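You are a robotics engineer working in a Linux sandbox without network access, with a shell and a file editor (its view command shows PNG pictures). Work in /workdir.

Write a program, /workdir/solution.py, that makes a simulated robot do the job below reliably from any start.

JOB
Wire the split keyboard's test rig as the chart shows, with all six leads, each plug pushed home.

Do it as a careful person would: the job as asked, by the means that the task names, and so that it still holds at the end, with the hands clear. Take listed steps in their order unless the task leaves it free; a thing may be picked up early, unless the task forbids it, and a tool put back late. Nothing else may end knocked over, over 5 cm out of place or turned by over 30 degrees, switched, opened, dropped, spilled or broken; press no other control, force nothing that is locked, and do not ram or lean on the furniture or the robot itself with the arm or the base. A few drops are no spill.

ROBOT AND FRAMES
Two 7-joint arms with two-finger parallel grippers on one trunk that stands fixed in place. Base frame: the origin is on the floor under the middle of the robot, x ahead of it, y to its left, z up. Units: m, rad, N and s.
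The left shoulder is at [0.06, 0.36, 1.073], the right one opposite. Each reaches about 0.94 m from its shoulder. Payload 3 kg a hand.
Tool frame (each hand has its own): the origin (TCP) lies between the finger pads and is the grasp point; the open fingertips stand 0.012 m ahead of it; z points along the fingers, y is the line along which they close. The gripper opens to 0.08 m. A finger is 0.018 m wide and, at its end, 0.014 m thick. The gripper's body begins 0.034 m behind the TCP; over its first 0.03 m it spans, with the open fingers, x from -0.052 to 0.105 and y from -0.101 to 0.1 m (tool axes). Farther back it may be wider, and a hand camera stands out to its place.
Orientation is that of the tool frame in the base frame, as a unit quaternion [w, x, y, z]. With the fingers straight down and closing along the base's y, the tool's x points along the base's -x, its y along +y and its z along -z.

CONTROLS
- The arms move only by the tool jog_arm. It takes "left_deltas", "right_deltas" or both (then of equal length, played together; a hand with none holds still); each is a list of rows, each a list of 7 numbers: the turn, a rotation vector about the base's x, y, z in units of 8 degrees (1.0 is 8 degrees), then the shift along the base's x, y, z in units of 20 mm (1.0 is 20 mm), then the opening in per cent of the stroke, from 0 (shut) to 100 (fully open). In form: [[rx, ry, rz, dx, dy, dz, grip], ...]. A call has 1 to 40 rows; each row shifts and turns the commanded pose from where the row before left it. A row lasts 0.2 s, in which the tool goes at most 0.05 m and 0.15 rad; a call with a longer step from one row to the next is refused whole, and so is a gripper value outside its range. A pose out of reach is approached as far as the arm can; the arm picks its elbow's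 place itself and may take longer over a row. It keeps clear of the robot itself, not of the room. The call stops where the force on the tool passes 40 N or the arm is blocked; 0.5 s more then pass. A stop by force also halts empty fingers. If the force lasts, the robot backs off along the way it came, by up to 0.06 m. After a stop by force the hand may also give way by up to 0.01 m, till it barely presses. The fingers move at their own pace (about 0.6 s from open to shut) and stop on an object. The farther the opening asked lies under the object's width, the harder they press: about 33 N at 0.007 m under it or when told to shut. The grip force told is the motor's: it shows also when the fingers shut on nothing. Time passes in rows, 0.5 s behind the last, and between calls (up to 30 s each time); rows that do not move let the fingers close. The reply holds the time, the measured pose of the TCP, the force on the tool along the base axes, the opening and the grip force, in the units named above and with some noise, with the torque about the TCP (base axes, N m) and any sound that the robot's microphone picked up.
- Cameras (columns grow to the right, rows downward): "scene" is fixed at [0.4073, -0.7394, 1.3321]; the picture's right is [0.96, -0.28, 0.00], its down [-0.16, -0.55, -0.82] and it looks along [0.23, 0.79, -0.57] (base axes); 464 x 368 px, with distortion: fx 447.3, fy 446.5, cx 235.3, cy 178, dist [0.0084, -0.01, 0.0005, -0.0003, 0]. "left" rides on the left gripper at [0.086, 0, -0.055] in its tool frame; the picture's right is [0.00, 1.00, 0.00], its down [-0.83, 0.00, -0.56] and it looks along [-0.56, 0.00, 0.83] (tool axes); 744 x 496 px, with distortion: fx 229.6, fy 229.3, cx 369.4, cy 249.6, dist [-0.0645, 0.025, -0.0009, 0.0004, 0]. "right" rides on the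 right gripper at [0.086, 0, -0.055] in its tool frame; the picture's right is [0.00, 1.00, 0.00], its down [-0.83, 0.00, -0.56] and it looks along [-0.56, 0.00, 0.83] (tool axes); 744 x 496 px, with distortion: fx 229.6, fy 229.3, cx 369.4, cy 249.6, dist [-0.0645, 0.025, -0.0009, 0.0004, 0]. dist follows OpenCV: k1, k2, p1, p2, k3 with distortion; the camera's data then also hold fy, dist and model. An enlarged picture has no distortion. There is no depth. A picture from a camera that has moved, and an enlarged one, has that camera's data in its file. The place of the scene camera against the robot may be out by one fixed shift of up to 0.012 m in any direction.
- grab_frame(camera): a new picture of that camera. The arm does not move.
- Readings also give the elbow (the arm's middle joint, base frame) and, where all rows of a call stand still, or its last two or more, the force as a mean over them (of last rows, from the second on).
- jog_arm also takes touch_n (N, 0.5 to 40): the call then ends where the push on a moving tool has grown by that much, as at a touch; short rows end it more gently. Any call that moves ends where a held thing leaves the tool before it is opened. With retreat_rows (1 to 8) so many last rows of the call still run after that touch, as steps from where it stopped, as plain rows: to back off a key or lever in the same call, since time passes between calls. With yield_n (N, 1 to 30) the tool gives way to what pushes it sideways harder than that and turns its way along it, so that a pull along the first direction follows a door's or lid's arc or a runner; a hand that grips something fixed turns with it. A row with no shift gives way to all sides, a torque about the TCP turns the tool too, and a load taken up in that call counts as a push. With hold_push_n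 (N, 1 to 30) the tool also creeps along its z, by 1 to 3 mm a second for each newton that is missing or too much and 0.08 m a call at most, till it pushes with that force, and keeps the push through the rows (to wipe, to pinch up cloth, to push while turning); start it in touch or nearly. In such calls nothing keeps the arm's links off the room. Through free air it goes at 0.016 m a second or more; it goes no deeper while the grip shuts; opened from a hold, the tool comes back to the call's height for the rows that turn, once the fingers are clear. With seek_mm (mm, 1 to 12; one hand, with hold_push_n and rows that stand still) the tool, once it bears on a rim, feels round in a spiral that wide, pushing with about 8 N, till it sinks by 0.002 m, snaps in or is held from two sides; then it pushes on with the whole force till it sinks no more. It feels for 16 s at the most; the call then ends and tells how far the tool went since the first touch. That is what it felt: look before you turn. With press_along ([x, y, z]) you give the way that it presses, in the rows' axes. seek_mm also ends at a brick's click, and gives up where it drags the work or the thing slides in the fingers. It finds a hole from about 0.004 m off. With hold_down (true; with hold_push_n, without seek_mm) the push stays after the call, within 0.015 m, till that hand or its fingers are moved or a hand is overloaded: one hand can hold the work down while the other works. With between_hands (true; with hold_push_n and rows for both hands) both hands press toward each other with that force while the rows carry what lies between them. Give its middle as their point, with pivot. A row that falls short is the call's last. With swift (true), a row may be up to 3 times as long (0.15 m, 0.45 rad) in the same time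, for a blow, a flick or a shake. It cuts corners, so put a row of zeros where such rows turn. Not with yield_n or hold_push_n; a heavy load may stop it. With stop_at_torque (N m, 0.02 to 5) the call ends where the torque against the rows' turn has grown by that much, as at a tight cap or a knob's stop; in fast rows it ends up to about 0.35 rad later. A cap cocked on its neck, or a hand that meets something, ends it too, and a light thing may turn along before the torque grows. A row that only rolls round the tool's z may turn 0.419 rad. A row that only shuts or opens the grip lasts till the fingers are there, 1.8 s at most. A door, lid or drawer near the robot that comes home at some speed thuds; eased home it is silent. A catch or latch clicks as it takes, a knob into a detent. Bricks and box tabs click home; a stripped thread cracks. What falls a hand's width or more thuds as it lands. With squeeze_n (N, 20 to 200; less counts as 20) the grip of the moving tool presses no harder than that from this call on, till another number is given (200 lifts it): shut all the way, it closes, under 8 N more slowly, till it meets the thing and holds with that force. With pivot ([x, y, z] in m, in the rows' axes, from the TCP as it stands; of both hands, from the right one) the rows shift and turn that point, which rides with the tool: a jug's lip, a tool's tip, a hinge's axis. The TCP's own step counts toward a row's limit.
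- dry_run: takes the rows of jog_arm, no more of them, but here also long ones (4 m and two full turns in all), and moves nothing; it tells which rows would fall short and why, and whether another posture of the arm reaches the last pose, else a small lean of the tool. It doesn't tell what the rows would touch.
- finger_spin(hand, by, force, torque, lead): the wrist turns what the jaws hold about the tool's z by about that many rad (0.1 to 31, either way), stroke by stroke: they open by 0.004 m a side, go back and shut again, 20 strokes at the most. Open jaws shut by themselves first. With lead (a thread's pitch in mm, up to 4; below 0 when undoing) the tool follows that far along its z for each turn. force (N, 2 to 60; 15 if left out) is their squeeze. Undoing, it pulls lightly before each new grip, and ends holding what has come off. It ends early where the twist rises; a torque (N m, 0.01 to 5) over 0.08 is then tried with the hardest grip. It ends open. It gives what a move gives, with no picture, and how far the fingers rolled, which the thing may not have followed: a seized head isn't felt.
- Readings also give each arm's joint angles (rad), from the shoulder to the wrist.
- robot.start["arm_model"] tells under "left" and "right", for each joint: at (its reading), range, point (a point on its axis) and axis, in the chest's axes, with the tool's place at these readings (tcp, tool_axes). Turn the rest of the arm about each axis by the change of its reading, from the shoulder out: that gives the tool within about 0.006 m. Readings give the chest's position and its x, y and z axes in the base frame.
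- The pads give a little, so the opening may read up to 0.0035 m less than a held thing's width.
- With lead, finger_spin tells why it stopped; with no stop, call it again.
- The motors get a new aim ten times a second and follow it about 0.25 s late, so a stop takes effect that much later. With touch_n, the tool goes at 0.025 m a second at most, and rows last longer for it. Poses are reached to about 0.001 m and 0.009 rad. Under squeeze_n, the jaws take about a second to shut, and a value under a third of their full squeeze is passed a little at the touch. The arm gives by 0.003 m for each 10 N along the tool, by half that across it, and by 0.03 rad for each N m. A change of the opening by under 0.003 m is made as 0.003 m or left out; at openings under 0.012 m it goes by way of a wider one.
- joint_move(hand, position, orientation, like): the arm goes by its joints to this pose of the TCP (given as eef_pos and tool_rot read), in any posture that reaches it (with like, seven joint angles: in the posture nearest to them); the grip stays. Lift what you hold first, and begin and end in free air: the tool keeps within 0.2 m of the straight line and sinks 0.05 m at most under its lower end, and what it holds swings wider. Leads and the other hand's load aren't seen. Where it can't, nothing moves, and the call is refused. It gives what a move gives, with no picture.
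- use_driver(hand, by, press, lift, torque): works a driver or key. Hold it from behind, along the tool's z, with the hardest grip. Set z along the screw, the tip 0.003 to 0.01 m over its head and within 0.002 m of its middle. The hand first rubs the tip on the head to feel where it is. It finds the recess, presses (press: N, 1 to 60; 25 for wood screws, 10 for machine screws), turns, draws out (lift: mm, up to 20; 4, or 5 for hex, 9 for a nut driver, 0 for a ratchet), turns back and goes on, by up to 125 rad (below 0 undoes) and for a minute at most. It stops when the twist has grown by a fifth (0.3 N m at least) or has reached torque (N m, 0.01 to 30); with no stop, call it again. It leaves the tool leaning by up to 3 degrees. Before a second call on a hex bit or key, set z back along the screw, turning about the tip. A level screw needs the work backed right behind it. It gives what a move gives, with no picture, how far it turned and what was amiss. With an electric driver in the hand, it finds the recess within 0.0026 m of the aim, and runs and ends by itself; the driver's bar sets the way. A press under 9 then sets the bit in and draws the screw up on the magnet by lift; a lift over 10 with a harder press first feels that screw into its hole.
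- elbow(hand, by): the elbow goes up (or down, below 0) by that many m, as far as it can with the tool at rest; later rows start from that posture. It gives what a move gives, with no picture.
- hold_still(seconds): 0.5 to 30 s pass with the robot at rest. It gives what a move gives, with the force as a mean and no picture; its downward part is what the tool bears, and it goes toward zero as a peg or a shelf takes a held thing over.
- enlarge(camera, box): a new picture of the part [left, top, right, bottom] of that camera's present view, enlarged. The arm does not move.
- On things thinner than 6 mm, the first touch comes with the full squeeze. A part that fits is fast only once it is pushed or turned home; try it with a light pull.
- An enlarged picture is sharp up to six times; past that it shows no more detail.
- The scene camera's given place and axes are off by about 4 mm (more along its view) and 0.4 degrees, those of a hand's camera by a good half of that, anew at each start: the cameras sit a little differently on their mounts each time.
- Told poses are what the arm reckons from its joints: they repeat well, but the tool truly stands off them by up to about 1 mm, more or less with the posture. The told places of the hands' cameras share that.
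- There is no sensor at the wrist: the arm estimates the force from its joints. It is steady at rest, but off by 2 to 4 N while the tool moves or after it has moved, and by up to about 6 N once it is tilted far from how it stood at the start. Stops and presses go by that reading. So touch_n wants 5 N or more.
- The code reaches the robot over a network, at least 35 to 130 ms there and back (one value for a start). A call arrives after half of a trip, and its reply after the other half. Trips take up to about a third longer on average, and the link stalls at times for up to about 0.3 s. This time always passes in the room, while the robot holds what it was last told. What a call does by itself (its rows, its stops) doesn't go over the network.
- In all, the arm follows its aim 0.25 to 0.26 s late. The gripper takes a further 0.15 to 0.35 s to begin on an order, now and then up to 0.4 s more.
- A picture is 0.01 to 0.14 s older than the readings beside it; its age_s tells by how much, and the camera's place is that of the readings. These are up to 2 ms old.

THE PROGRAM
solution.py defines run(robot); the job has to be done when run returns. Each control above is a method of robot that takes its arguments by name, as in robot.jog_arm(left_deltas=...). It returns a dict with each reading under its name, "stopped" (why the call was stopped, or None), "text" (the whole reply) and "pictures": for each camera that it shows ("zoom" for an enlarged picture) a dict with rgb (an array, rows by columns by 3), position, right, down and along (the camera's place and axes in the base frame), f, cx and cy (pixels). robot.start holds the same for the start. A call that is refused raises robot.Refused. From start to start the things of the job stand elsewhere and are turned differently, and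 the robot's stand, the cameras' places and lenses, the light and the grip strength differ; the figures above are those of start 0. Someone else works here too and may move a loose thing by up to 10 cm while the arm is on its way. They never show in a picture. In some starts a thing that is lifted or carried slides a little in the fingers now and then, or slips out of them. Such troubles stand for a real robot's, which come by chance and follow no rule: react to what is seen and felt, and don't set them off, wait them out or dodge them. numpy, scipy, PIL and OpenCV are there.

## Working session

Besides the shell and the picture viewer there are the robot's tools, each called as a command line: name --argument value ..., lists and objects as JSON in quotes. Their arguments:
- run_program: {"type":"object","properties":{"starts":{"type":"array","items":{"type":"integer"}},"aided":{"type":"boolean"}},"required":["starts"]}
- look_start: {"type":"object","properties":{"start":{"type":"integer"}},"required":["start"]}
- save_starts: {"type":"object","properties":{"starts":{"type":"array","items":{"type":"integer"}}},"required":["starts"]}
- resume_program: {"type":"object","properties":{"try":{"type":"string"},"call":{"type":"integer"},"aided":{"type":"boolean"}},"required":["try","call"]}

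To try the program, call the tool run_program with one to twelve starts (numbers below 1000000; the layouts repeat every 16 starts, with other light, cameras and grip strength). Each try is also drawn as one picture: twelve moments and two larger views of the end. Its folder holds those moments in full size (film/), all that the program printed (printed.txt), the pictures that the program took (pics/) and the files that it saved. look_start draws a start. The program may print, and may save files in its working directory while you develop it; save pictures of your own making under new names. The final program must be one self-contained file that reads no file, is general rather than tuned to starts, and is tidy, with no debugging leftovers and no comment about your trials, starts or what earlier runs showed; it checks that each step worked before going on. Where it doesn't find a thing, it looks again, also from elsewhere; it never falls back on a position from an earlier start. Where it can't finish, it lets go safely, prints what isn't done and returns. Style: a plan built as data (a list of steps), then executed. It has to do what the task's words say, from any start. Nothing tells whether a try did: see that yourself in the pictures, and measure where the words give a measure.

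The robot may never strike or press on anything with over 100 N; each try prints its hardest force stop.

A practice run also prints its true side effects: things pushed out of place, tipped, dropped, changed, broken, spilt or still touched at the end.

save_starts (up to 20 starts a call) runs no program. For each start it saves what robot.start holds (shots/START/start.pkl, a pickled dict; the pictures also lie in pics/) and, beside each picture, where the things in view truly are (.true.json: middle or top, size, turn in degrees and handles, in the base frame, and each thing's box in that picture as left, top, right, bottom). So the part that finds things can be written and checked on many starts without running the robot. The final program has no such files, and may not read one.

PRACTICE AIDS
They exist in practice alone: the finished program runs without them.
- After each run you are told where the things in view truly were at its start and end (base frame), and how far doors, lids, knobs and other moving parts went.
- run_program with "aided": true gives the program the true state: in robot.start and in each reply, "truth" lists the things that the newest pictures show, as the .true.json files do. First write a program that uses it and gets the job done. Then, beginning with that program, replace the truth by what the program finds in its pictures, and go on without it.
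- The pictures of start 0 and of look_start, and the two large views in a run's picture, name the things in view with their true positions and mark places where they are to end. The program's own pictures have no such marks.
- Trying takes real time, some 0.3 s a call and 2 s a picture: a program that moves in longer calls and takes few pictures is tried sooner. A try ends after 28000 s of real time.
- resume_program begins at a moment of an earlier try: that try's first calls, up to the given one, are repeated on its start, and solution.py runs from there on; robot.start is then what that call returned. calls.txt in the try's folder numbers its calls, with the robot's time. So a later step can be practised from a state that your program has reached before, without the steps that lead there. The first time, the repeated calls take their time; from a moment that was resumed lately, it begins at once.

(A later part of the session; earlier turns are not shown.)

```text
truly, at the end (base frame, m): yellow scan lead middle [0.557, 0.123, 0.743]; yellow plug middle [0.63, 0.204, 0.745], turned -54.0 degrees; yellow plug middle [0.655, 0.171, 0.745], turned -54.0 degrees; red power lead middle [0.544, 0.087, 0.743]; red plug middle [0.644, 0.124, 0.746], turned -74.0 degrees; red plug middle [0.65, 0.085, 0.746], turned -81.0 degrees; blue link lead middle [0.555, 0.005, 0.743]; blue plug middle [0.663, 0.022, 0.745], turned -92.0 degrees; blue plug middle [0.661, -0.019, 0.745], turned -92.0 degrees; white usb lead middle [0.553, -0.084, 0.742]; white plug middle [0.658, -0.066, 0.744], turned -92.0 degrees; white plug middle [0.657, -0.108, 0.744], turned -92.0 degrees; red power lead middle [0.572, -0.206, 0.743]; red plug middle [0.675, -0.18, 0.746], turned -87.0 degrees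; red plug middle [0.678, -0.221, 0.746], turned -87.0 degrees; yellow scan lead middle [0.472, -0.326, 0.742]
9.7 stopped None pics []
  at [0.6871 0.0426 0.8999] err [ 0.   1.4 -0.1] 0.43 F [0.6, 0.8, 0.8] gap 0.0801 q [0.216, 0.616, 0.298, 1.714, -0.38, 0.703, -0.321]
grab_frame real 1.5 t None stopped None pics ['left']
jog_arm real 4.1 t 13.5 stopped None pics []
  at [0.6869 0.0407 0.9001] err [-0.2 -0.5  0.1] 0.41 F [-0.1, 1.6, -0.6] gap 0.0801 q [0.536, 0.593, -0.061, 1.721, -0.072, 0.668, 1.415]
grab_frame real 2.6 t None stopped None pics ['left']
jog_arm real 2.0 t 15.8 stopped None pics []
  at [0.7069 0.0415 0.9206] err [-0.2  0.3  0.6] 0.41 F [-0.8, 1.8, 0.1] gap 0.0801 q [0.581, 0.553, -0.141, 1.845, -0.532, 0.319, 0.941]
grab_frame real 1.8 t None stopped None pics ['left']
jog_arm real 2.9 t 18.4 stopped None pics []
  at [0.5    0.181  1.0494] err [ 0.  -0.2 -0.6] 0.57 F [-0.2, 0.0, -0.5] gap 0.0801 q [0.356, -0.197, 0.028, 2.353, 0.009, 0.977, 0.379]
jog_arm real 1.9 t 20.2 stopped None pics []
  at [ 0.6166 -0.2083  0.9304] err [-0.5  0.5  0.4] 0.11 F [0.7, 0.9, 0.4] gap 0.0801 q [0.147, 0.271, 0.122, 2.105, -0.047, 0.771, 0.298]
grab_frame real 2.9 t None stopped None pics ['right']
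jog_arm real 2.4 t 21.9 stopped None pics []
  at [ 0.5972 -0.0691  0.8996] err [ 0.1 -0.3 -0.4] 0.38 F [-0.4, -0.5, -0.2] gap 0.0801 q [0.297, 0.48, 0.199, 1.847, -0.017, 0.976, 0.492]
grab_frame real 2.3 t None stopped None pics ['right']
jog_arm real 1.6 t 23.3 stopped None pics []
  at [ 0.6871 -0.1386  0.88  ] err [0.  0.2 0. ] 0.58 F [-0.1, -0.2, 0.0] gap 0.0801 q [0.265, 0.531, 0.084, 1.89, -0.173, 0.571, 0.468]
grab_frame real 2.0 t None stopped None pics ['right']
jog_arm real 3.4 t 25.8 stopped None pics []
  at [ 0.6873 -0.119   0.8999] err [ 0.2 -0.2 -0.1] 0.15 F [-0.4, 0.3, 0.2] gap 0.0801 q [0.115, 0.527, 0.278, 1.857, -0.337, 0.634, -0.443]
grab_frame real 2.9 t None stopped None pics ['right']
jog_arm real 4.9 t 29.6 stopped None pics []
  at [ 0.6872 -0.1189  0.8995] err [ 0.1 -0.1 -0.5] 0.64 F [-0.4, 0.3, -0.3] gap 0.0801 q [0.457, 0.511, -0.087, 1.864, -0.051, 0.609, 1.306]
grab_frame real 2.4 t None stopped None pics ['right']
jog_arm real 2.7 t 31.9 stopped None pics []
  at [ 0.7068 -0.1192  0.9203] err [-0.3 -0.4  0.3] 0.58 F [-0.4, -0.2, -0.3] gap 0.0801 q [0.482, 0.476, -0.155, 1.99, -0.504, 0.213, 0.82]
grab_frame real 3.1 t None stopped None pics ['right']
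jog_arm real 3.4 t 34.5 stopped None pics []
  at [ 0.5001 -0.2588  1.0498] err [ 0.1  0.  -0.2] 0.16 F [1.0, 0.0, 0.2] gap 0.0801 q [0.234, -0.264, -0.009, 2.419, -0.002, 0.984, 0.227]

start 24: the program ran to its end; ended at 38 s after 28 calls; force stops 0; side effects: none; picture: runs/006_start24/film.png
truly, at the start (base frame, m): yellow scan lead middle [0.56, 0.118, 0.744]; yellow plug middle [0.642, 0.189, 0.745], turned -62.0 degrees; yellow plug middle [0.664, 0.153, 0.745], turned -61.0 degrees; red power lead middle [0.548, 0.071, 0.744]; red plug middle [0.657, 0.079, 0.746], turned -90.0 degrees; red plug middle [0.646, 0.042, 0.746], turned -96.0 degrees; blue link lead middle [0.553, -0.01, 0.743]; blue plug middle [0.661, 0.001, 0.745], turned -96.0 degrees; blue plug middle [0.657, -0.041, 0.745], turned -95.0 degrees; white usb lead middle [0.546, -0.09, 0.742]; white plug middle [0.653, -0.092, 0.744], turned -102.0 degrees; white plug middle [0.644, -0.133, 0.744], turned -102.0 degrees; red power lead middle [0.552, -0.244, 0.743]; red plug middle [0.648, -0.198, 0.746], turned -76.0 degrees; red plug middle [0.658, -0.239, 0.746], turned -76.0 degrees; yellow scan lead middle [0.566, -0.364, 0.742]
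truly, at the end (base frame, m): yellow scan lead middle [0.56, 0.118, 0.744]; yellow plug middle [0.642, 0.189, 0.745], turned -62.0 degrees; yellow plug middle [0.664, 0.153, 0.745], turned -61.0 degrees; red power lead middle [0.548, 0.071, 0.744]; red plug middle [0.657, 0.079, 0.746], turned -90.0 degrees; red plug middle [0.646, 0.042, 0.746], turned -96.0 degrees; blue link lead middle [0.553, -0.01, 0.743]; blue plug middle [0.661, 0.001, 0.745], turned -96.0 degrees; blue plug middle [0.657, -0.041, 0.745], turned -95.0 degrees; white usb lead middle [0.546, -0.09, 0.742]; white plug middle [0.653, -0.092, 0.744], turned -102.0 degrees; white plug middle [0.644, -0.133, 0.744], turned -102.0 degrees; red power lead middle [0.552, -0.244, 0.743]; red plug middle [0.648, -0.198, 0.746], turned -76.0 degrees; red plug middle [0.658, -0.239, 0.746], turned -76.0 degrees; yellow scan lead middle [0.566, -0.364, 0.742]
jog_arm real 2.5 t 11.9 stopped None pics []
  at [0.6829 0.0157 0.9005] err [-0.1 -0.4  0.5] 0.45 F [1.8, -1.5, 0.2] gap 0.08 q [0.311, 0.634, 0.239, 1.667, -0.346, 0.723, -0.312]
grab_frame real 3.0 t None stopped None pics ['left']
jog_arm real 3.8 t 16.0 stopped None pics []
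  at [0.6832 0.0158 0.9   ] err [ 0.2 -0.3  0. ] 0.59 F [1.3, -1.0, -1.5] gap 0.08 q [0.62, 0.621, -0.117, 1.677, -0.03, 0.689, 1.428]
grab_frame real 2.1 t None stopped None pics ['left']
jog_arm real 2.2 t 18.3 stopped None pics []
  at [0.7032 0.0157 0.9204] err [ 0.2 -0.4  0.4] 0.44 F [0.7, -0.6, -2.3] gap 0.08 q [0.667, 0.579, -0.192, 1.806, -0.482, 0.34, 0.946]
grab_frame real 1.9 t None stopped None pics ['left']
jog_arm real 2.6 t 20.9 stopped None pics []
  at [0.5001 0.1561 1.0495] err [ 0.1  0.  -0.5] 0.4 F [1.5, -0.4, -2.1] gap 0.08 q [0.459, -0.164, -0.024, 2.316, -0.003, 0.984, 0.44]
jog_arm real 2.1 t 22.9 stopped None pics []
  at [ 0.6124 -0.2341  0.9307] err [-0.6 -0.2  0.7] 0.11 F [-1.2, -1.4, 1.4] gap 0.08 q [0.136, 0.241, 0.091, 2.145, -0.031, 0.757, 0.248]
grab_frame real 1.6 t None stopped None pics ['right']
jog_arm real 1.5 t 24.6 stopped None pics []
  at [ 0.5926 -0.0934  0.8996] err [-0.4  0.5 -0.4] 0.47 F [-0.4, -1.2, 0.6] gap 0.08 q [0.283, 0.442, 0.176, 1.904, -0.003, 0.962, 0.443]
grab_frame real 1.8 t None stopped None pics ['right']
jog_arm real 1.5 t 26.2 stopped None pics []
  at [ 0.6836 -0.1643  0.8796] err [ 0.6 -0.4 -0.4] 0.19 F [0.6, 0.6, -0.6] gap 0.08 q [0.251, 0.499, 0.058, 1.948, -0.154, 0.532, 0.429]
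grab_frame real 1.3 t None stopped None pics ['right']
jog_arm real 2.2 t 28.6 stopped None pics []
  at [ 0.6827 -0.1433  0.9002] err [-0.3  0.6  0.2] 0.22 F [-0.7, -1.1, -0.1] gap 0.08 q [0.096, 0.49, 0.258, 1.915, -0.314, 0.604, -0.489]
grab_frame real 1.4 t None stopped None pics ['right']
jog_arm real 3.6 t 32.7 stopped None pics []
  at [ 0.6822 -0.1437  0.9002] err [-0.8  0.2  0.2] 0.54 F [-0.3, -1.4, 1.6] gap 0.08 q [0.429, 0.473, -0.093, 1.929, -0.023, 0.571, 1.246]
grab_frame real 1.6 t None stopped None pics ['right']
jog_arm real 2.1 t 34.9 stopped None pics []
  at [ 0.7031 -0.1432  0.9207] err [0.1 0.7 0.7] 0.25 F [1.1, -1.5, 0.3] gap 0.08 q [0.469, 0.45, -0.178, 2.039, -0.496, 0.185, 0.794]
grab_frame real 1.4 t None stopped None pics ['right']
jog_arm real 2.5 t 37.6 stopped None pics []
  at [ 0.4999 -0.2837  1.0495] err [-0.1  0.2 -0.5] 0.53 F [0.2, -0.4, -0.5] gap 0.08 q [0.216, -0.283, -0.044, 2.44, -0.014, 0.976, 0.18]

start 25: the program ran to its end; ended at 36 s after 28 calls; force stops 0; side effects: none; picture: runs/006_start25/film.png
truly, at the start (base frame, m): yellow scan lead middle [0.617, 0.287, 0.743]; yellow plug middle [0.695, 0.363, 0.745], turned -56.0 degrees; yellow plug middle [0.718, 0.328, 0.745], turned -57.0 degrees; red power lead middle [0.568, 0.231, 0.744]; red plug middle [0.673, 0.249, 0.746], turned -92.0 degrees; red plug middle [0.672, 0.207, 0.746], turned -92.0 degrees; blue link lead middle [0.589, 0.158, 0.743]; blue plug middle [0.697, 0.171, 0.745], turned -95.0 degrees; blue plug middle [0.693, 0.129, 0.745], turned -95.0 degrees; white usb lead middle [0.593, 0.086, 0.742]; white plug middle [0.698, 0.071, 0.744], turned -109.0 degrees; white plug middle [0.684, 0.032, 0.744], turned -109.0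 degrees; red power lead middle [0.561, -0.007, 0.743]; red plug middle [0.666, -0.025, 0.746], turned -111.0 degrees; red plug middle [0.651, -0.064, 0.746], turned -111.0 degrees; yellow scan lead middle [0.598, -0.159, 0.743]
truly, at the end (base frame, m): yellow scan lead middle [0.617, 0.287, 0.743]; yellow plug middle [0.695, 0.363, 0.745], turned -56.0 degrees; yellow plug middle [0.718, 0.328, 0.745], turned -57.0 degrees; red power lead middle [0.568, 0.231, 0.744]; red plug middle [0.673, 0.249, 0.746], turned -92.0 degrees; red plug middle [0.672, 0.207, 0.746], turned -92.0 degrees; blue link lead middle [0.589, 0.158, 0.743]; blue plug middle [0.697, 0.171, 0.745], turned -95.0 degrees; blue plug middle [0.693, 0.129, 0.745], turned -95.0 degrees; white usb lead middle [0.593, 0.086, 0.742]; white plug middle [0.698, 0.071, 0.744], turned -109.0 degrees; white plug middle [0.684, 0.032, 0.744], turned -109.0 degrees; red power lead middle [0.561, -0.007, 0.743]; red plug middle [0.666, -0.025, 0.746], turned -111.0 degrees; red plug middle [0.651, -0.064, 0.746], turned -111.0 degrees; yellow scan lead middle [0.598, -0.159, 0.743]
']
jog_arm real 2.5 t 10.4 stopped None pics []
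  at [0.714  0.1854 0.9005] err [-0.7 -0.7  0.5] 0.35 F [0.2, 0.8, -2.7] gap 0.0799 q [0.038, 0.532, 0.244, 1.847, -0.291, 0.621, -0.581]
grab_frame real 1.8 t None stopped None pics ['left']
jog_arm real 4.0 t 14.3 stopped None pics []
  at [0.7146 0.1863 0.9002] err [-0.1  0.2  0.2] 0.36 F [-0.1, 1.1, -0.7] gap 0.0799 q [0.372, 0.522, -0.113, 1.852, 0.014, 0.6, 1.143]
grab_frame real 2.5 t None stopped None pics ['left']
jog_arm real 2.1 t 16.5 stopped None pics []
  at [0.734  0.1867 0.9197] err [-0.7  0.6 -0.3] 0.43 F [-3.1, -0.4, -0.8] gap 0.0799 q [0.367, 0.49, -0.145, 1.988, -0.391, 0.171, 0.621]
grab_frame real 2.2 t None stopped None pics ['left']
jog_arm real 3.1 t 19.4 stopped None pics []
  at [0.5    0.3257 1.0497] err [ 0.  -0.4 -0.3] 0.38 F [0.9, -0.5, -2.3] gap 0.0799 q [0.103, -0.297, -0.026, 2.45, -0.002, 0.984, 0.075]
jog_arm real 3.2 t 21.3 stopped None pics []
  at [ 0.6439 -0.0634  0.9303] err [-0.8  0.5  0.3] 0.41 F [-1.5, 0.7, 0.5] gap 0.0799 q [0.346, 0.48, 0.141, 1.78, -0.091, 0.892, 0.52]
grab_frame real 2.6 t None stopped None pics ['right']
jog_arm real 2.2 t 22.9 stopped None pics []
  at [0.6252 0.0757 0.9002] err [ 0.5 -0.4  0.2] 0.33 F [0.3, -0.8, 0.3] gap 0.0799 q [0.492, 0.792, 0.195, 1.316, -0.04, 1.18, 0.663]
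grab_frame real 2.1 t None stopped None pics ['right']
jog_arm real 2.1 t 24.5 stopped None pics []
  at [0.7145 0.0066 0.8802] err [-0.2  0.5  0.2] 0.13 F [0.4, 0.6, -0.7] gap 0.0799 q [0.466, 0.77, 0.073, 1.463, -0.195, 0.766, 0.644]
grab_frame real 3.6 t None stopped None pics ['right']
jog_arm real 2.8 t 26.9 stopped None pics []
  at [0.7148 0.0264 0.8991] err [ 0.1  0.3 -0.9] 0.4 F [-0.5, -1.4, 0.0] gap 0.0799 q [0.356, 0.796, 0.258, 1.389, -0.365, 0.855, -0.302]
grab_frame real 2.1 t None stopped None pics ['right']
jog_arm real 6.3 t 30.9 stopped None pics []
  at [0.7153 0.0263 0.9017] err [0.6 0.2 1.7] 0.55 F [0.4, 0.2, -0.6] gap 0.0799 q [0.62, 0.773, -0.094, 1.403, -0.042, 0.819, 1.464]
grab_frame real 3.2 t None stopped None pics ['right']
jog_arm real 3.1 t 33.1 stopped None pics []
  at [0.7339 0.0264 0.9199] err [-0.8  0.3 -0.1] 0.74 F [1.9, -1.3, -1.9] gap 0.0799 q [0.644, 0.709, -0.133, 1.578, -0.442, 0.445, 0.911]
grab_frame real 2.3 t None stopped None pics ['right']
jog_arm real 3.5 t 36.0 stopped None pics []
  at [ 0.4995 -0.1147  1.049 ] err [-0.5 -0.8 -1. ] 0.41 F [0.3, 0.3, -0.5] gap 0.0799 q [0.471, -0.11, 0.038, 2.258, 0.002, 0.988, 0.511]

start 28: the program ran to its end; ended at 35 s after 28 calls; force stops 0; side effects: none; picture: runs/006_start28/film.png
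truly, at the start (base frame, m): yellow scan lead middle [0.473, 0.079, 0.742]; yellow plug middle [0.575, 0.117, 0.745], turned -81.0 degrees; yellow plug middle [0.582, 0.076, 0.745], turned -81.0 degrees; red power lead middle [0.574, 0.035, 0.743]; red plug middle [0.681, 0.053, 0.746], turned -99.0 degrees; red plug middle [0.674, 0.012, 0.746], turned -99.0 degrees; blue link lead middle [0.541, -0.046, 0.743]; blue plug middle [0.649, -0.029, 0.745], turned -93.0 degrees; blue plug middle [0.647, -0.071, 0.745], turned -93.0 degrees; white usb lead middle [0.551, -0.206, 0.742]; white plug middle [0.642, -0.151, 0.744], turned -71.0 degrees; white plug middle [0.656, -0.191, 0.744], turned -71.0 degrees; red power lead middle [0.468, -0.177, 0.742]; red plug middle [0.573, -0.158, 0.746], turned -91.0 degrees; red plug middle [0.572, -0.2, 0.746], turned -90.0 degrees; yellow scan lead middle [0.508, -0.306, 0.743]
truly, at the end (base frame, m): yellow scan lead middle [0.473, 0.079, 0.742]; yellow plug middle [0.575, 0.117, 0.745], turned -81.0 degrees; yellow plug middle [0.582, 0.076, 0.745], turned -81.0 degrees; red power lead middle [0.574, 0.035, 0.743]; red plug middle [0.681, 0.053, 0.746], turned -99.0 degrees; red plug middle [0.674, 0.012, 0.746], turned -99.0 degrees; blue link lead middle [0.541, -0.046, 0.743]; blue plug middle [0.649, -0.029, 0.745], turned -93.0 degrees; blue plug middle [0.647, -0.071, 0.745], turned -93.0 degrees; white usb lead middle [0.551, -0.206, 0.742]; white plug middle [0.642, -0.151, 0.744], turned -71.0 degrees; white plug middle [0.656, -0.191, 0.744], turned -71.0 degrees; red power lead middle [0.468, -0.177, 0.742]; red plug middle [0.573, -0.158, 0.746], turned -91.0 degrees; red plug middle [0.572, -0.2,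 0.746], turned -90.0 degrees; yellow scan lead middle [0.508, -0.306, 0.743]
 ['left']
jog_arm real 2.7 t 9.4 stopped None pics []
  at [ 0.6553 -0.0148  0.8995] err [ 0.2 -0.6 -0.5] 0.29 F [-1.1, 0.0, -1.0] gap 0.08 q [0.415, 0.609, 0.183, 1.7, -0.305, 0.714, -0.272]
grab_frame real 2.2 t None stopped None pics ['left']
jog_arm real 5.1 t 13.5 stopped None pics []
  at [ 0.6554 -0.0148  0.8988] err [ 0.3 -0.6 -1.2] 0.61 F [-0.4, -0.2, -0.2] gap 0.08 q [0.73, 0.609, -0.173, 1.703, -0.007, 0.695, 1.478]
grab_frame real 3.5 t None stopped None pics ['left']
jog_arm real 3.0 t 15.9 stopped None pics []
  at [ 0.6755 -0.0128  0.9199] err [ 0.4  1.4 -0.1] 0.34 F [0.8, 0.9, -2.0] gap 0.08 q [0.771, 0.562, -0.243, 1.843, -0.461, 0.34, 0.991]
grab_frame real 2.7 t None stopped None pics ['left']
jog_arm real 2.8 t 18.4 stopped None pics []
  at [0.4992 0.1254 1.0502] err [-0.8 -0.4  0.2] 0.4 F [0.2, 0.4, 0.3] gap 0.08 q [0.578, -0.126, -0.084, 2.272, -0.017, 0.993, 0.501]
jog_arm real 2.0 t 20.2 stopped None pics []
  at [ 0.5852 -0.2637  0.9305] err [0.1 0.5 0.5] 0.11 F [1.4, -0.8, 0.5] gap 0.08 q [0.072, 0.161, 0.11, 2.264, -0.028, 0.719, 0.202]
grab_frame real 2.1 t None stopped None pics ['right']
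jog_arm real 1.7 t 21.8 stopped None pics []
  at [ 0.5651 -0.1244  0.8996] err [ 0.  -0.2 -0.4] 0.1 F [1.7, 2.1, 2.2] gap 0.08 q [0.22, 0.344, 0.206, 2.059, 0.003, 0.906, 0.417]
grab_frame real 1.4 t None stopped None pics ['right']
jog_arm real 1.7 t 23.4 stopped None pics []
  at [ 0.6552 -0.1948  0.8803] err [ 0.1 -0.6  0.3] 0.36 F [1.6, 0.5, 0.4] gap 0.08 q [0.187, 0.414, 0.086, 2.093, -0.168, 0.475, 0.4]
grab_frame real 1.9 t None stopped None pics ['right']
jog_arm real 2.6 t 25.9 stopped None pics []
  at [ 0.6548 -0.1743  0.9002] err [-0.3 -0.1  0.2] 0.24 F [1.4, 2.6, 1.8] gap 0.08 q [0.026, 0.401, 0.283, 2.065, -0.311, 0.539, -0.517]
grab_frame real 2.3 t None stopped None pics ['right']
jog_arm real 4.2 t 30.0 stopped None pics []
  at [ 0.6555 -0.1744  0.8995] err [ 0.4 -0.2 -0.5] 0.36 F [1.9, 1.1, 1.7] gap 0.08 q [0.368, 0.389, -0.063, 2.068, -0.056, 0.522, 1.236]
grab_frame real 1.6 t None stopped None pics ['right']
jog_arm real 2.4 t 32.2 stopped None pics []
  at [ 0.6754 -0.1738  0.9207] err [0.3 0.4 0.7] 0.27 F [0.4, 1.3, 1.8] gap 0.08 q [0.442, 0.372, -0.201, 2.171, -0.602, 0.113, 0.855]
grab_frame real 2.7 t None stopped None pics ['right']
jog_arm real 2.5 t 34.7 stopped None pics []
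  at [ 0.4992 -0.3135  1.0502] err [-0.8  0.7  0.2] 0.62 F [1.4, 0.8, -0.1] gap 0.08 q [0.133, -0.298, -0.03, 2.452, -0.005, 0.979, 0.106]

start 29: the program ran to its end; ended at 38 s after 28 calls; force stops 0; side effects: none; picture: runs/006_start29/film.png
truly, at the start (base frame, m): yellow scan lead middle [0.573, 0.159, 0.743]; yellow plug middle [0.67, 0.209, 0.745], turned -74.0 degrees; yellow plug middle [0.682, 0.168, 0.745], turned -74.0 degrees; red power lead middle [0.586, 0.052, 0.744]; red plug middle [0.673, 0.112, 0.746], turned -65.0 degrees; red plug middle [0.693, 0.072, 0.746], turned -69.0 degrees; blue link lead middle [0.609, 0.041, 0.744]; blue plug middle [0.716, 0.018, 0.745], turned -118.0 degrees; blue plug middle [0.696, -0.021, 0.745], turned -107.0 degrees; white usb lead middle [0.592, -0.116, 0.742]; white plug middle [0.697, -0.097, 0.744], turned -92.0 degrees; white plug middle [0.695, -0.139, 0.744], turned -92.0 degrees; red power lead middle [0.576, -0.171, 0.743]; red plug middle [0.682, -0.177, 0.746], turned -104.0 degrees; red plug middle [0.672, -0.217, 0.746], turned -104.0 degrees; yellow scan lead middle [0.577, -0.301, 0.743]
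truly, at the end (base frame, m): yellow scan lead middle [0.573, 0.159, 0.743]; yellow plug middle [0.67, 0.209, 0.745], turned -74.0 degrees; yellow plug middle [0.682, 0.168, 0.745], turned -74.0 degrees; red power lead middle [0.586, 0.052, 0.744]; red plug middle [0.673, 0.112, 0.746], turned -65.0 degrees; red plug middle [0.693, 0.072, 0.746], turned -69.0 degrees; blue link lead middle [0.609, 0.041, 0.744]; blue plug middle [0.716, 0.018, 0.745], turned -118.0 degrees; blue plug middle [0.696, -0.021, 0.745], turned -107.0 degrees; white usb lead middle [0.592, -0.116, 0.742]; white plug middle [0.697, -0.097, 0.744], turned -92.0 degrees; white plug middle [0.695, -0.139, 0.744], turned -92.0 degrees; red power lead middle [0.576, -0.171, 0.743]; red plug middle [0.682, -0.177, 0.746], turned -104.0 degrees; red plug middle [0.672, -0.217, 0.746], turned -104.0 degrees; yellow scan lead middle [0.577, -0.301, 0.743]
 pics ['left']
jog_arm real 3.2 t 12.2 stopped None pics []
  at [0.7181 0.0333 0.8996] err [ 0.5  0.5 -0.4] 0.3 F [-0.3, 0.9, -0.4] gap 0.08 q [0.278, 0.702, 0.237, 1.55, -0.323, 0.768, -0.382]
grab_frame real 3.1 t None stopped None pics ['left']
jog_arm real 3.6 t 16.1 stopped None pics []
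  at [0.7173 0.0328 0.8997] err [-0.3  0.  -0.3] 0.25 F [0.4, 1.6, 0.4] gap 0.08 q [0.578, 0.689, -0.124, 1.56, -0.007, 0.74, 1.367]
grab_frame real 2.4 t None stopped None pics ['left']
jog_arm real 2.1 t 18.3 stopped None pics []
  at [0.7373 0.0321 0.9202] err [-0.3 -0.7  0.2] 0.41 F [0.3, 1.0, 0.3] gap 0.08 q [0.599, 0.637, -0.166, 1.714, -0.412, 0.358, 0.838]
grab_frame real 1.9 t None stopped None pics ['left']
jog_arm real 2.9 t 21.2 stopped None pics []
  at [0.4997 0.1735 1.0495] err [-0.3  0.7 -0.5] 0.26 F [0.2, 0.8, -0.9] gap 0.08 q [0.419, -0.183, -0.017, 2.337, -0.007, 0.99, 0.408]
jog_arm real 2.5 t 23.1 stopped None pics []
  at [ 0.6479 -0.2164  0.9302] err [0.3 0.8 0.2] 0.11 F [0.9, -1.6, 0.4] gap 0.08 q [0.136, 0.342, 0.108, 1.993, -0.051, 0.81, 0.274]
grab_frame real 1.4 t None stopped None pics ['right']
jog_arm real 1.9 t 25.1 stopped None pics []
  at [ 0.6272 -0.0772  0.9005] err [-0.4  0.   0.5] 0.16 F [0.5, -2.2, 2.3] gap 0.08 q [0.286, 0.543, 0.18, 1.737, -0.019, 1.026, 0.459]
grab_frame real 1.6 t None stopped None pics ['right']
jog_arm real 1.3 t 26.5 stopped None pics []
  at [ 0.7164 -0.1473  0.88  ] err [-1.2 -0.1  0. ] 0.35 F [-0.6, -0.2, 1.0] gap 0.08 q [0.257, 0.592, 0.068, 1.782, -0.164, 0.611, 0.436]
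grab_frame real 1.4 t None stopped None pics ['right']
jog_arm real 2.2 t 29.0 stopped None pics []
  at [ 0.7178 -0.1271  0.9002] err [0.2 0.1 0.2] 0.09 F [0.3, -0.9, 0.3] gap 0.08 q [0.105, 0.595, 0.271, 1.742, -0.328, 0.679, -0.487]
grab_frame real 1.4 t None stopped None pics ['right']
jog_arm real 3.9 t 32.8 stopped None pics []
  at [ 0.7181 -0.1274  0.9002] err [ 0.5 -0.2  0.2] 0.43 F [1.0, -2.1, 2.6] gap 0.08 q [0.436, 0.578, -0.098, 1.754, -0.021, 0.648, 1.251]
grab_frame real 1.9 t None stopped None pics ['right']
jog_arm real 2.2 t 35.1 stopped None pics []
  at [ 0.7377 -0.1272  0.9205] err [0.1 0.  0.5] 0.51 F [0.2, -1.3, -2.6] gap 0.08 q [0.431, 0.538, -0.124, 1.888, -0.422, 0.25, 0.721]
grab_frame real 1.4 t None stopped None pics ['right']
jog_arm real 2.7 t 37.9 stopped None pics []
  at [ 0.4996 -0.2677  1.0492] err [-0.4 -0.5 -0.8] 0.28 F [-0.2, -1.8, 2.3] gap 0.08 q [0.213, -0.272, -0.007, 2.428, 0.0, 0.983, 0.209]

start 30: the program ran to its end; ended at 37 s after 28 calls; force stops 0; side effects: none; picture: runs/006_start30/film.png
truly, at the start (base frame, m): yellow scan lead middle [0.62, 0.219, 0.743]; yellow plug middle [0.729, 0.242, 0.745], turned -98.0 degrees; yellow plug middle [0.723, 0.2, 0.745], turned -98.0 degrees; red power lead middle [0.602, 0.086, 0.743]; red plug middle [0.708, 0.098, 0.746], turned -95.0 degrees; red plug middle [0.704, 0.057, 0.746], turned -95.0 degrees; blue link lead middle [0.612, 0.008, 0.743]; blue plug middle [0.72, 0.021, 0.745], turned -94.0 degrees; blue plug middle [0.717, -0.021, 0.745], turned -94.0 degrees; white usb lead middle [0.616, -0.148, 0.742]; white plug middle [0.711, -0.1, 0.744], turned -74.0 degrees; white plug middle [0.722, -0.14, 0.744], turned -74.0 degrees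; red power lead middle [0.62, -0.241, 0.743]; red plug middle [0.718, -0.2, 0.746], turned -79.0 degrees; red plug middle [0.726, -0.241, 0.746], turned -79.0 degrees; yellow scan lead middle [0.545, -0.272, 0.744]
truly, at the end (base frame, m): yellow scan lead middle [0.62, 0.219, 0.743]; yellow plug middle [0.729, 0.242, 0.745], turned -98.0 degrees; yellow plug middle [0.723, 0.2, 0.745], turned -98.0 degrees; red power lead middle [0.602, 0.086, 0.743]; red plug middle [0.708, 0.098, 0.746], turned -95.0 degrees; red plug middle [0.704, 0.057, 0.746], turned -95.0 degrees; blue link lead middle [0.612, 0.008, 0.743]; blue plug middle [0.72, 0.021, 0.745], turned -94.0 degrees; blue plug middle [0.717, -0.021, 0.745], turned -94.0 degrees; white usb lead middle [0.616, -0.148, 0.742]; white plug middle [0.711, -0.1, 0.744], turned -74.0 degrees; white plug middle [0.722, -0.14, 0.744], turned -74.0 degrees; red power lead middle [0.62, -0.241, 0.743]; red plug middle [0.718, -0.2, 0.746], turned -79.0 degrees; red plug middle [0.726, -0.241, 0.746], turned -79.0 degrees; yellow scan lead middle [0.545, -0.272, 0.744]
cs ['left']
jog_arm real 2.4 t 10.3 stopped None pics []
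  at [0.7472 0.032  0.9004] err [-0.6  0.4  0.4] 0.32 F [-0.6, 0.0, 0.4] gap 0.08 q [0.25, 0.792, 0.276, 1.4, -0.363, 0.831, -0.393]
grab_frame real 1.8 t None stopped None pics ['left']
jog_arm real 4.5 t 14.5 stopped None pics []
  at [0.7472 0.0311 0.9005] err [-0.6 -0.5  0.5] 0.15 F [0.1, -0.9, -0.1] gap 0.08 q [0.515, 0.777, -0.073, 1.398, -0.033, 0.815, 1.361]
grab_frame real 2.0 t None stopped None pics ['left']
jog_arm real 2.6 t 16.8 stopped None pics []
  at [0.7683 0.0323 0.9202] err [0.5 0.7 0.2] 0.12 F [0.5, -0.8, -0.9] gap 0.08 q [0.525, 0.71, -0.103, 1.58, -0.412, 0.412, 0.805]
grab_frame real 1.6 t None stopped None pics ['left']
jog_arm real 2.8 t 19.8 stopped None pics []
  at [0.4992 0.1712 1.0489] err [-0.8 -0.4 -1.1] 0.28 F [0.6, -0.5, 0.2] gap 0.08 q [0.351, -0.185, 0.054, 2.339, 0.012, 0.983, 0.394]
jog_arm real 3.0 t 22.2 stopped None pics []
  at [ 0.6777 -0.2173  0.9309] err [-0.1  1.1  0.9] 0.11 F [-0.5, 2.8, 2.2] gap 0.08 q [0.147, 0.417, 0.087, 1.873, -0.045, 0.855, 0.257]
grab_frame real 1.8 t None stopped None pics ['right']
jog_arm real 1.8 t 23.9 stopped None pics []
  at [ 0.6575 -0.0795  0.8998] err [-0.3 -1.1 -0.2] 0.37 F [0.4, 2.4, -0.1] gap 0.08 q [0.297, 0.62, 0.15, 1.604, -0.019, 1.08, 0.443]
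grab_frame real 1.6 t None stopped None pics ['right']
jog_arm real 1.4 t 25.4 stopped None pics []
  at [ 0.7476 -0.1467  0.88  ] err [-0.2  1.7  0. ] 0.49 F [-0.7, 1.4, 1.0] gap 0.08 q [0.257, 0.672, 0.058, 1.644, -0.136, 0.667, 0.389]
grab_frame real 1.8 t None stopped None pics ['right']
jog_arm real 2.3 t 28.0 stopped None pics []
  at [ 0.7479 -0.1298  0.8998] err [ 0.1 -1.4 -0.2] 0.31 F [-2.2, 1.4, 1.8] gap 0.08 q [0.122, 0.674, 0.248, 1.607, -0.319, 0.731, -0.522]
grab_frame real 1.5 t None stopped None pics ['right']
jog_arm real 3.5 t 32.1 stopped None pics []
  at [ 0.7479 -0.1288  0.8988] err [ 0.1 -0.4 -1.2] 0.54 F [-1.7, 1.0, 2.3] gap 0.08 q [0.433, 0.658, -0.115, 1.62, 0.007, 0.698, 1.222]
grab_frame real 1.8 t None stopped None pics ['right']
jog_arm real 2.2 t 34.4 stopped None pics []
  at [ 0.7674 -0.1276  0.9207] err [-0.4  0.8  0.7] 0.27 F [-0.8, 4.7, 1.3] gap 0.08 q [0.417, 0.609, -0.12, 1.773, -0.361, 0.288, 0.656]
grab_frame real 1.6 t None stopped None pics ['right']
jog_arm real 2.5 t 37.4 stopped None pics []
  at [ 0.501  -0.2682  1.0495] err [ 1.   0.2 -0.5] 0.34 F [-1.6, 2.5, 1.3] gap 0.08 q [0.211, -0.269, -0.005, 2.424, 0.002, 0.981, 0.202]

start 31: the program ran to its end; ended at 34 s after 28 calls; force stops 0; side effects: none; picture: runs/006_start31/film.png
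truly, at the start (base frame, m): yellow scan lead middle [0.452, 0.216, 0.743]; yellow plug middle [0.56, 0.205, 0.745], turned -107.0 degrees; yellow plug middle [0.548, 0.165, 0.745], turned -107.0 degrees; red power lead middle [0.408, -0.048, 0.742]; red plug middle [0.51, -0.016, 0.746], turned -83.0 degrees; red plug middle [0.514, -0.057, 0.746], turned -84.0 degrees; blue link lead middle [0.497, -0.063, 0.743]; blue plug middle [0.58, 0.008, 0.745], turned -60.0 degrees; blue plug middle [0.601, -0.028, 0.745], turned -67.0 degrees; white usb lead middle [0.513, -0.124, 0.746]; white plug middle [0.613, -0.084, 0.744], turned -74.0 degrees; white plug middle [0.618, -0.124, 0.744], turned -84.0 degrees; red power lead middle [0.495, -0.238, 0.743]; red plug middle [0.598, -0.21, 0.746], turned -86.0 degrees; red plug middle [0.6, -0.252, 0.746], turned -86.0 degrees; yellow scan lead middle [0.389, -0.181, 0.739]
truly, at the end (base frame, m): yellow scan lead middle [0.452, 0.216, 0.743]; yellow plug middle [0.56, 0.205, 0.745], turned -107.0 degrees; yellow plug middle [0.548, 0.165, 0.745], turned -107.0 degrees; red power lead middle [0.408, -0.048, 0.742]; red plug middle [0.51, -0.016, 0.746], turned -83.0 degrees; red plug middle [0.514, -0.057, 0.746], turned -84.0 degrees; blue link lead middle [0.497, -0.063, 0.743]; blue plug middle [0.58, 0.008, 0.745], turned -60.0 degrees; blue plug middle [0.601, -0.028, 0.745], turned -67.0 degrees; white usb lead middle [0.513, -0.124, 0.746]; white plug middle [0.613, -0.084, 0.744], turned -74.0 degrees; white plug middle [0.618, -0.124, 0.744], turned -84.0 degrees; red power lead middle [0.495, -0.238, 0.743]; red plug middle [0.598, -0.21, 0.746], turned -86.0 degrees; red plug middle [0.6, -0.252,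 0.746], turned -86.0 degrees; yellow scan lead middle [0.389, -0.181, 0.739]
 at [6.047e-01 8.000e-04 8.998e-01] err [ 0.5  0.1 -0.2] 0.2 F [0.0, 0.1, 1.3] gap 0.0799 q [0.284, 0.49, 0.326, 1.918, -0.414, 0.646, -0.161]
grab_frame real 2.0 t None stopped None pics ['left']
jog_arm real 4.3 t 13.3 stopped None pics []
  at [6.043e-01 4.000e-04 8.999e-01] err [ 0.1 -0.3 -0.1] 0.42 F [0.6, 0.1, 1.6] gap 0.0799 q [0.62, 0.464, -0.024, 1.934, -0.159, 0.604, 1.602]
grab_frame real 1.9 t None stopped None pics ['left']
jog_arm real 2.4 t 15.6 stopped None pics []
  at [6.241e-01 3.000e-04 9.199e-01] err [-0.1 -0.4 -0.1] 0.45 F [-2.2, 1.1, 2.0] gap 0.0799 q [0.709, 0.433, -0.159, 2.019, -0.731, 0.319, 1.232]
grab_frame real 1.4 t None stopped None pics ['left']
jog_arm real 2.3 t 17.9 stopped None pics []
  at [0.5002 0.1407 1.0498] err [ 0.2  0.  -0.2] 0.11 F [-0.7, 1.0, 0.5] gap 0.0799 q [0.438, -0.14, 0.024, 2.288, 0.005, 0.995, 0.457]
jog_arm real 1.7 t 19.7 stopped None pics []
  at [ 0.5346 -0.2495  0.9306] err [ 0.4 -0.2  0.6] 0.0 F [-0.3, -1.0, 0.0] gap 0.0799 q [0.098, 0.04, 0.129, 2.424, -0.009, 0.677, 0.234]
grab_frame real 1.9 t None stopped None pics ['right']
jog_arm real 1.6 t 21.4 stopped None pics []
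  at [ 0.5134 -0.1094  0.8991] err [-0.8 -0.1 -0.9] 0.29 F [-1.1, -1.7, -1.5] gap 0.0799 q [0.243, 0.246, 0.244, 2.215, 0.026, 0.843, 0.463]
grab_frame real 1.6 t None stopped None pics ['right']
jog_arm real 1.5 t 22.8 stopped None pics []
  at [ 0.6051 -0.1799  0.8799] err [ 0.9 -0.6 -0.1] 0.51 F [0.3, -1.0, -2.2] gap 0.0799 q [0.211, 0.318, 0.103, 2.248, -0.197, 0.426, 0.482]
grab_frame real 1.6 t None stopped None pics ['right']
jog_arm real 2.3 t 25.3 stopped None pics []
  at [ 0.6037 -0.1592  0.8998] err [-0.5  0.1 -0.2] 0.29 F [0.5, -1.6, -1.4] gap 0.0799 q [0.059, 0.298, 0.29, 2.227, -0.307, 0.476, -0.454]
grab_frame real 1.8 t None stopped None pics ['right']
jog_arm real 3.7 t 29.1 stopped None pics []
  at [ 0.6041 -0.1592  0.8997] err [-0.1  0.1 -0.3] 0.49 F [-0.1, -0.6, -1.6] gap 0.0799 q [0.386, 0.286, -0.028, 2.232, -0.119, 0.459, 1.34]
grab_frame real 1.3 t None stopped None pics ['right']
jog_arm real 2.5 t 31.4 stopped None pics []
  at [ 0.6238 -0.1583  0.9194] err [-0.4  1.  -0.6] 0.58 F [2.5, -0.6, -2.1] gap 0.0799 q [0.501, 0.278, -0.227, 2.292, -0.815, 0.115, 1.082]
grab_frame real 1.8 t None stopped None pics ['right']
jog_arm real 2.3 t 33.9 stopped None pics []
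  at [ 0.4996 -0.2999  1.0502] err [-0.4 -0.6  0.2] 0.5 F [-0.1, -0.8, -1.9] gap 0.0799 q [0.22, -0.291, -0.08, 2.445, -0.028, 0.979, 0.162]
```

```bash
cd /workdir; ls runs runs/006_start17; du -sh runs; df -h . | tail -1
```

```text
runs:
002_start0
003_start0
004_start0
005_start0
005_start16
005_start32
006_start16
006_start17
006_start18
006_start19
006_start20
006_start22
006_start24
006_start25
006_start28
006_start29
006_start30
006_start31

runs/006_start17:
calls.txt
film
film.png
pics
printed.txt
solution.py
survey.pkl
368M	runs
/dev/vda        252G  1.8G   80G   3% /
```

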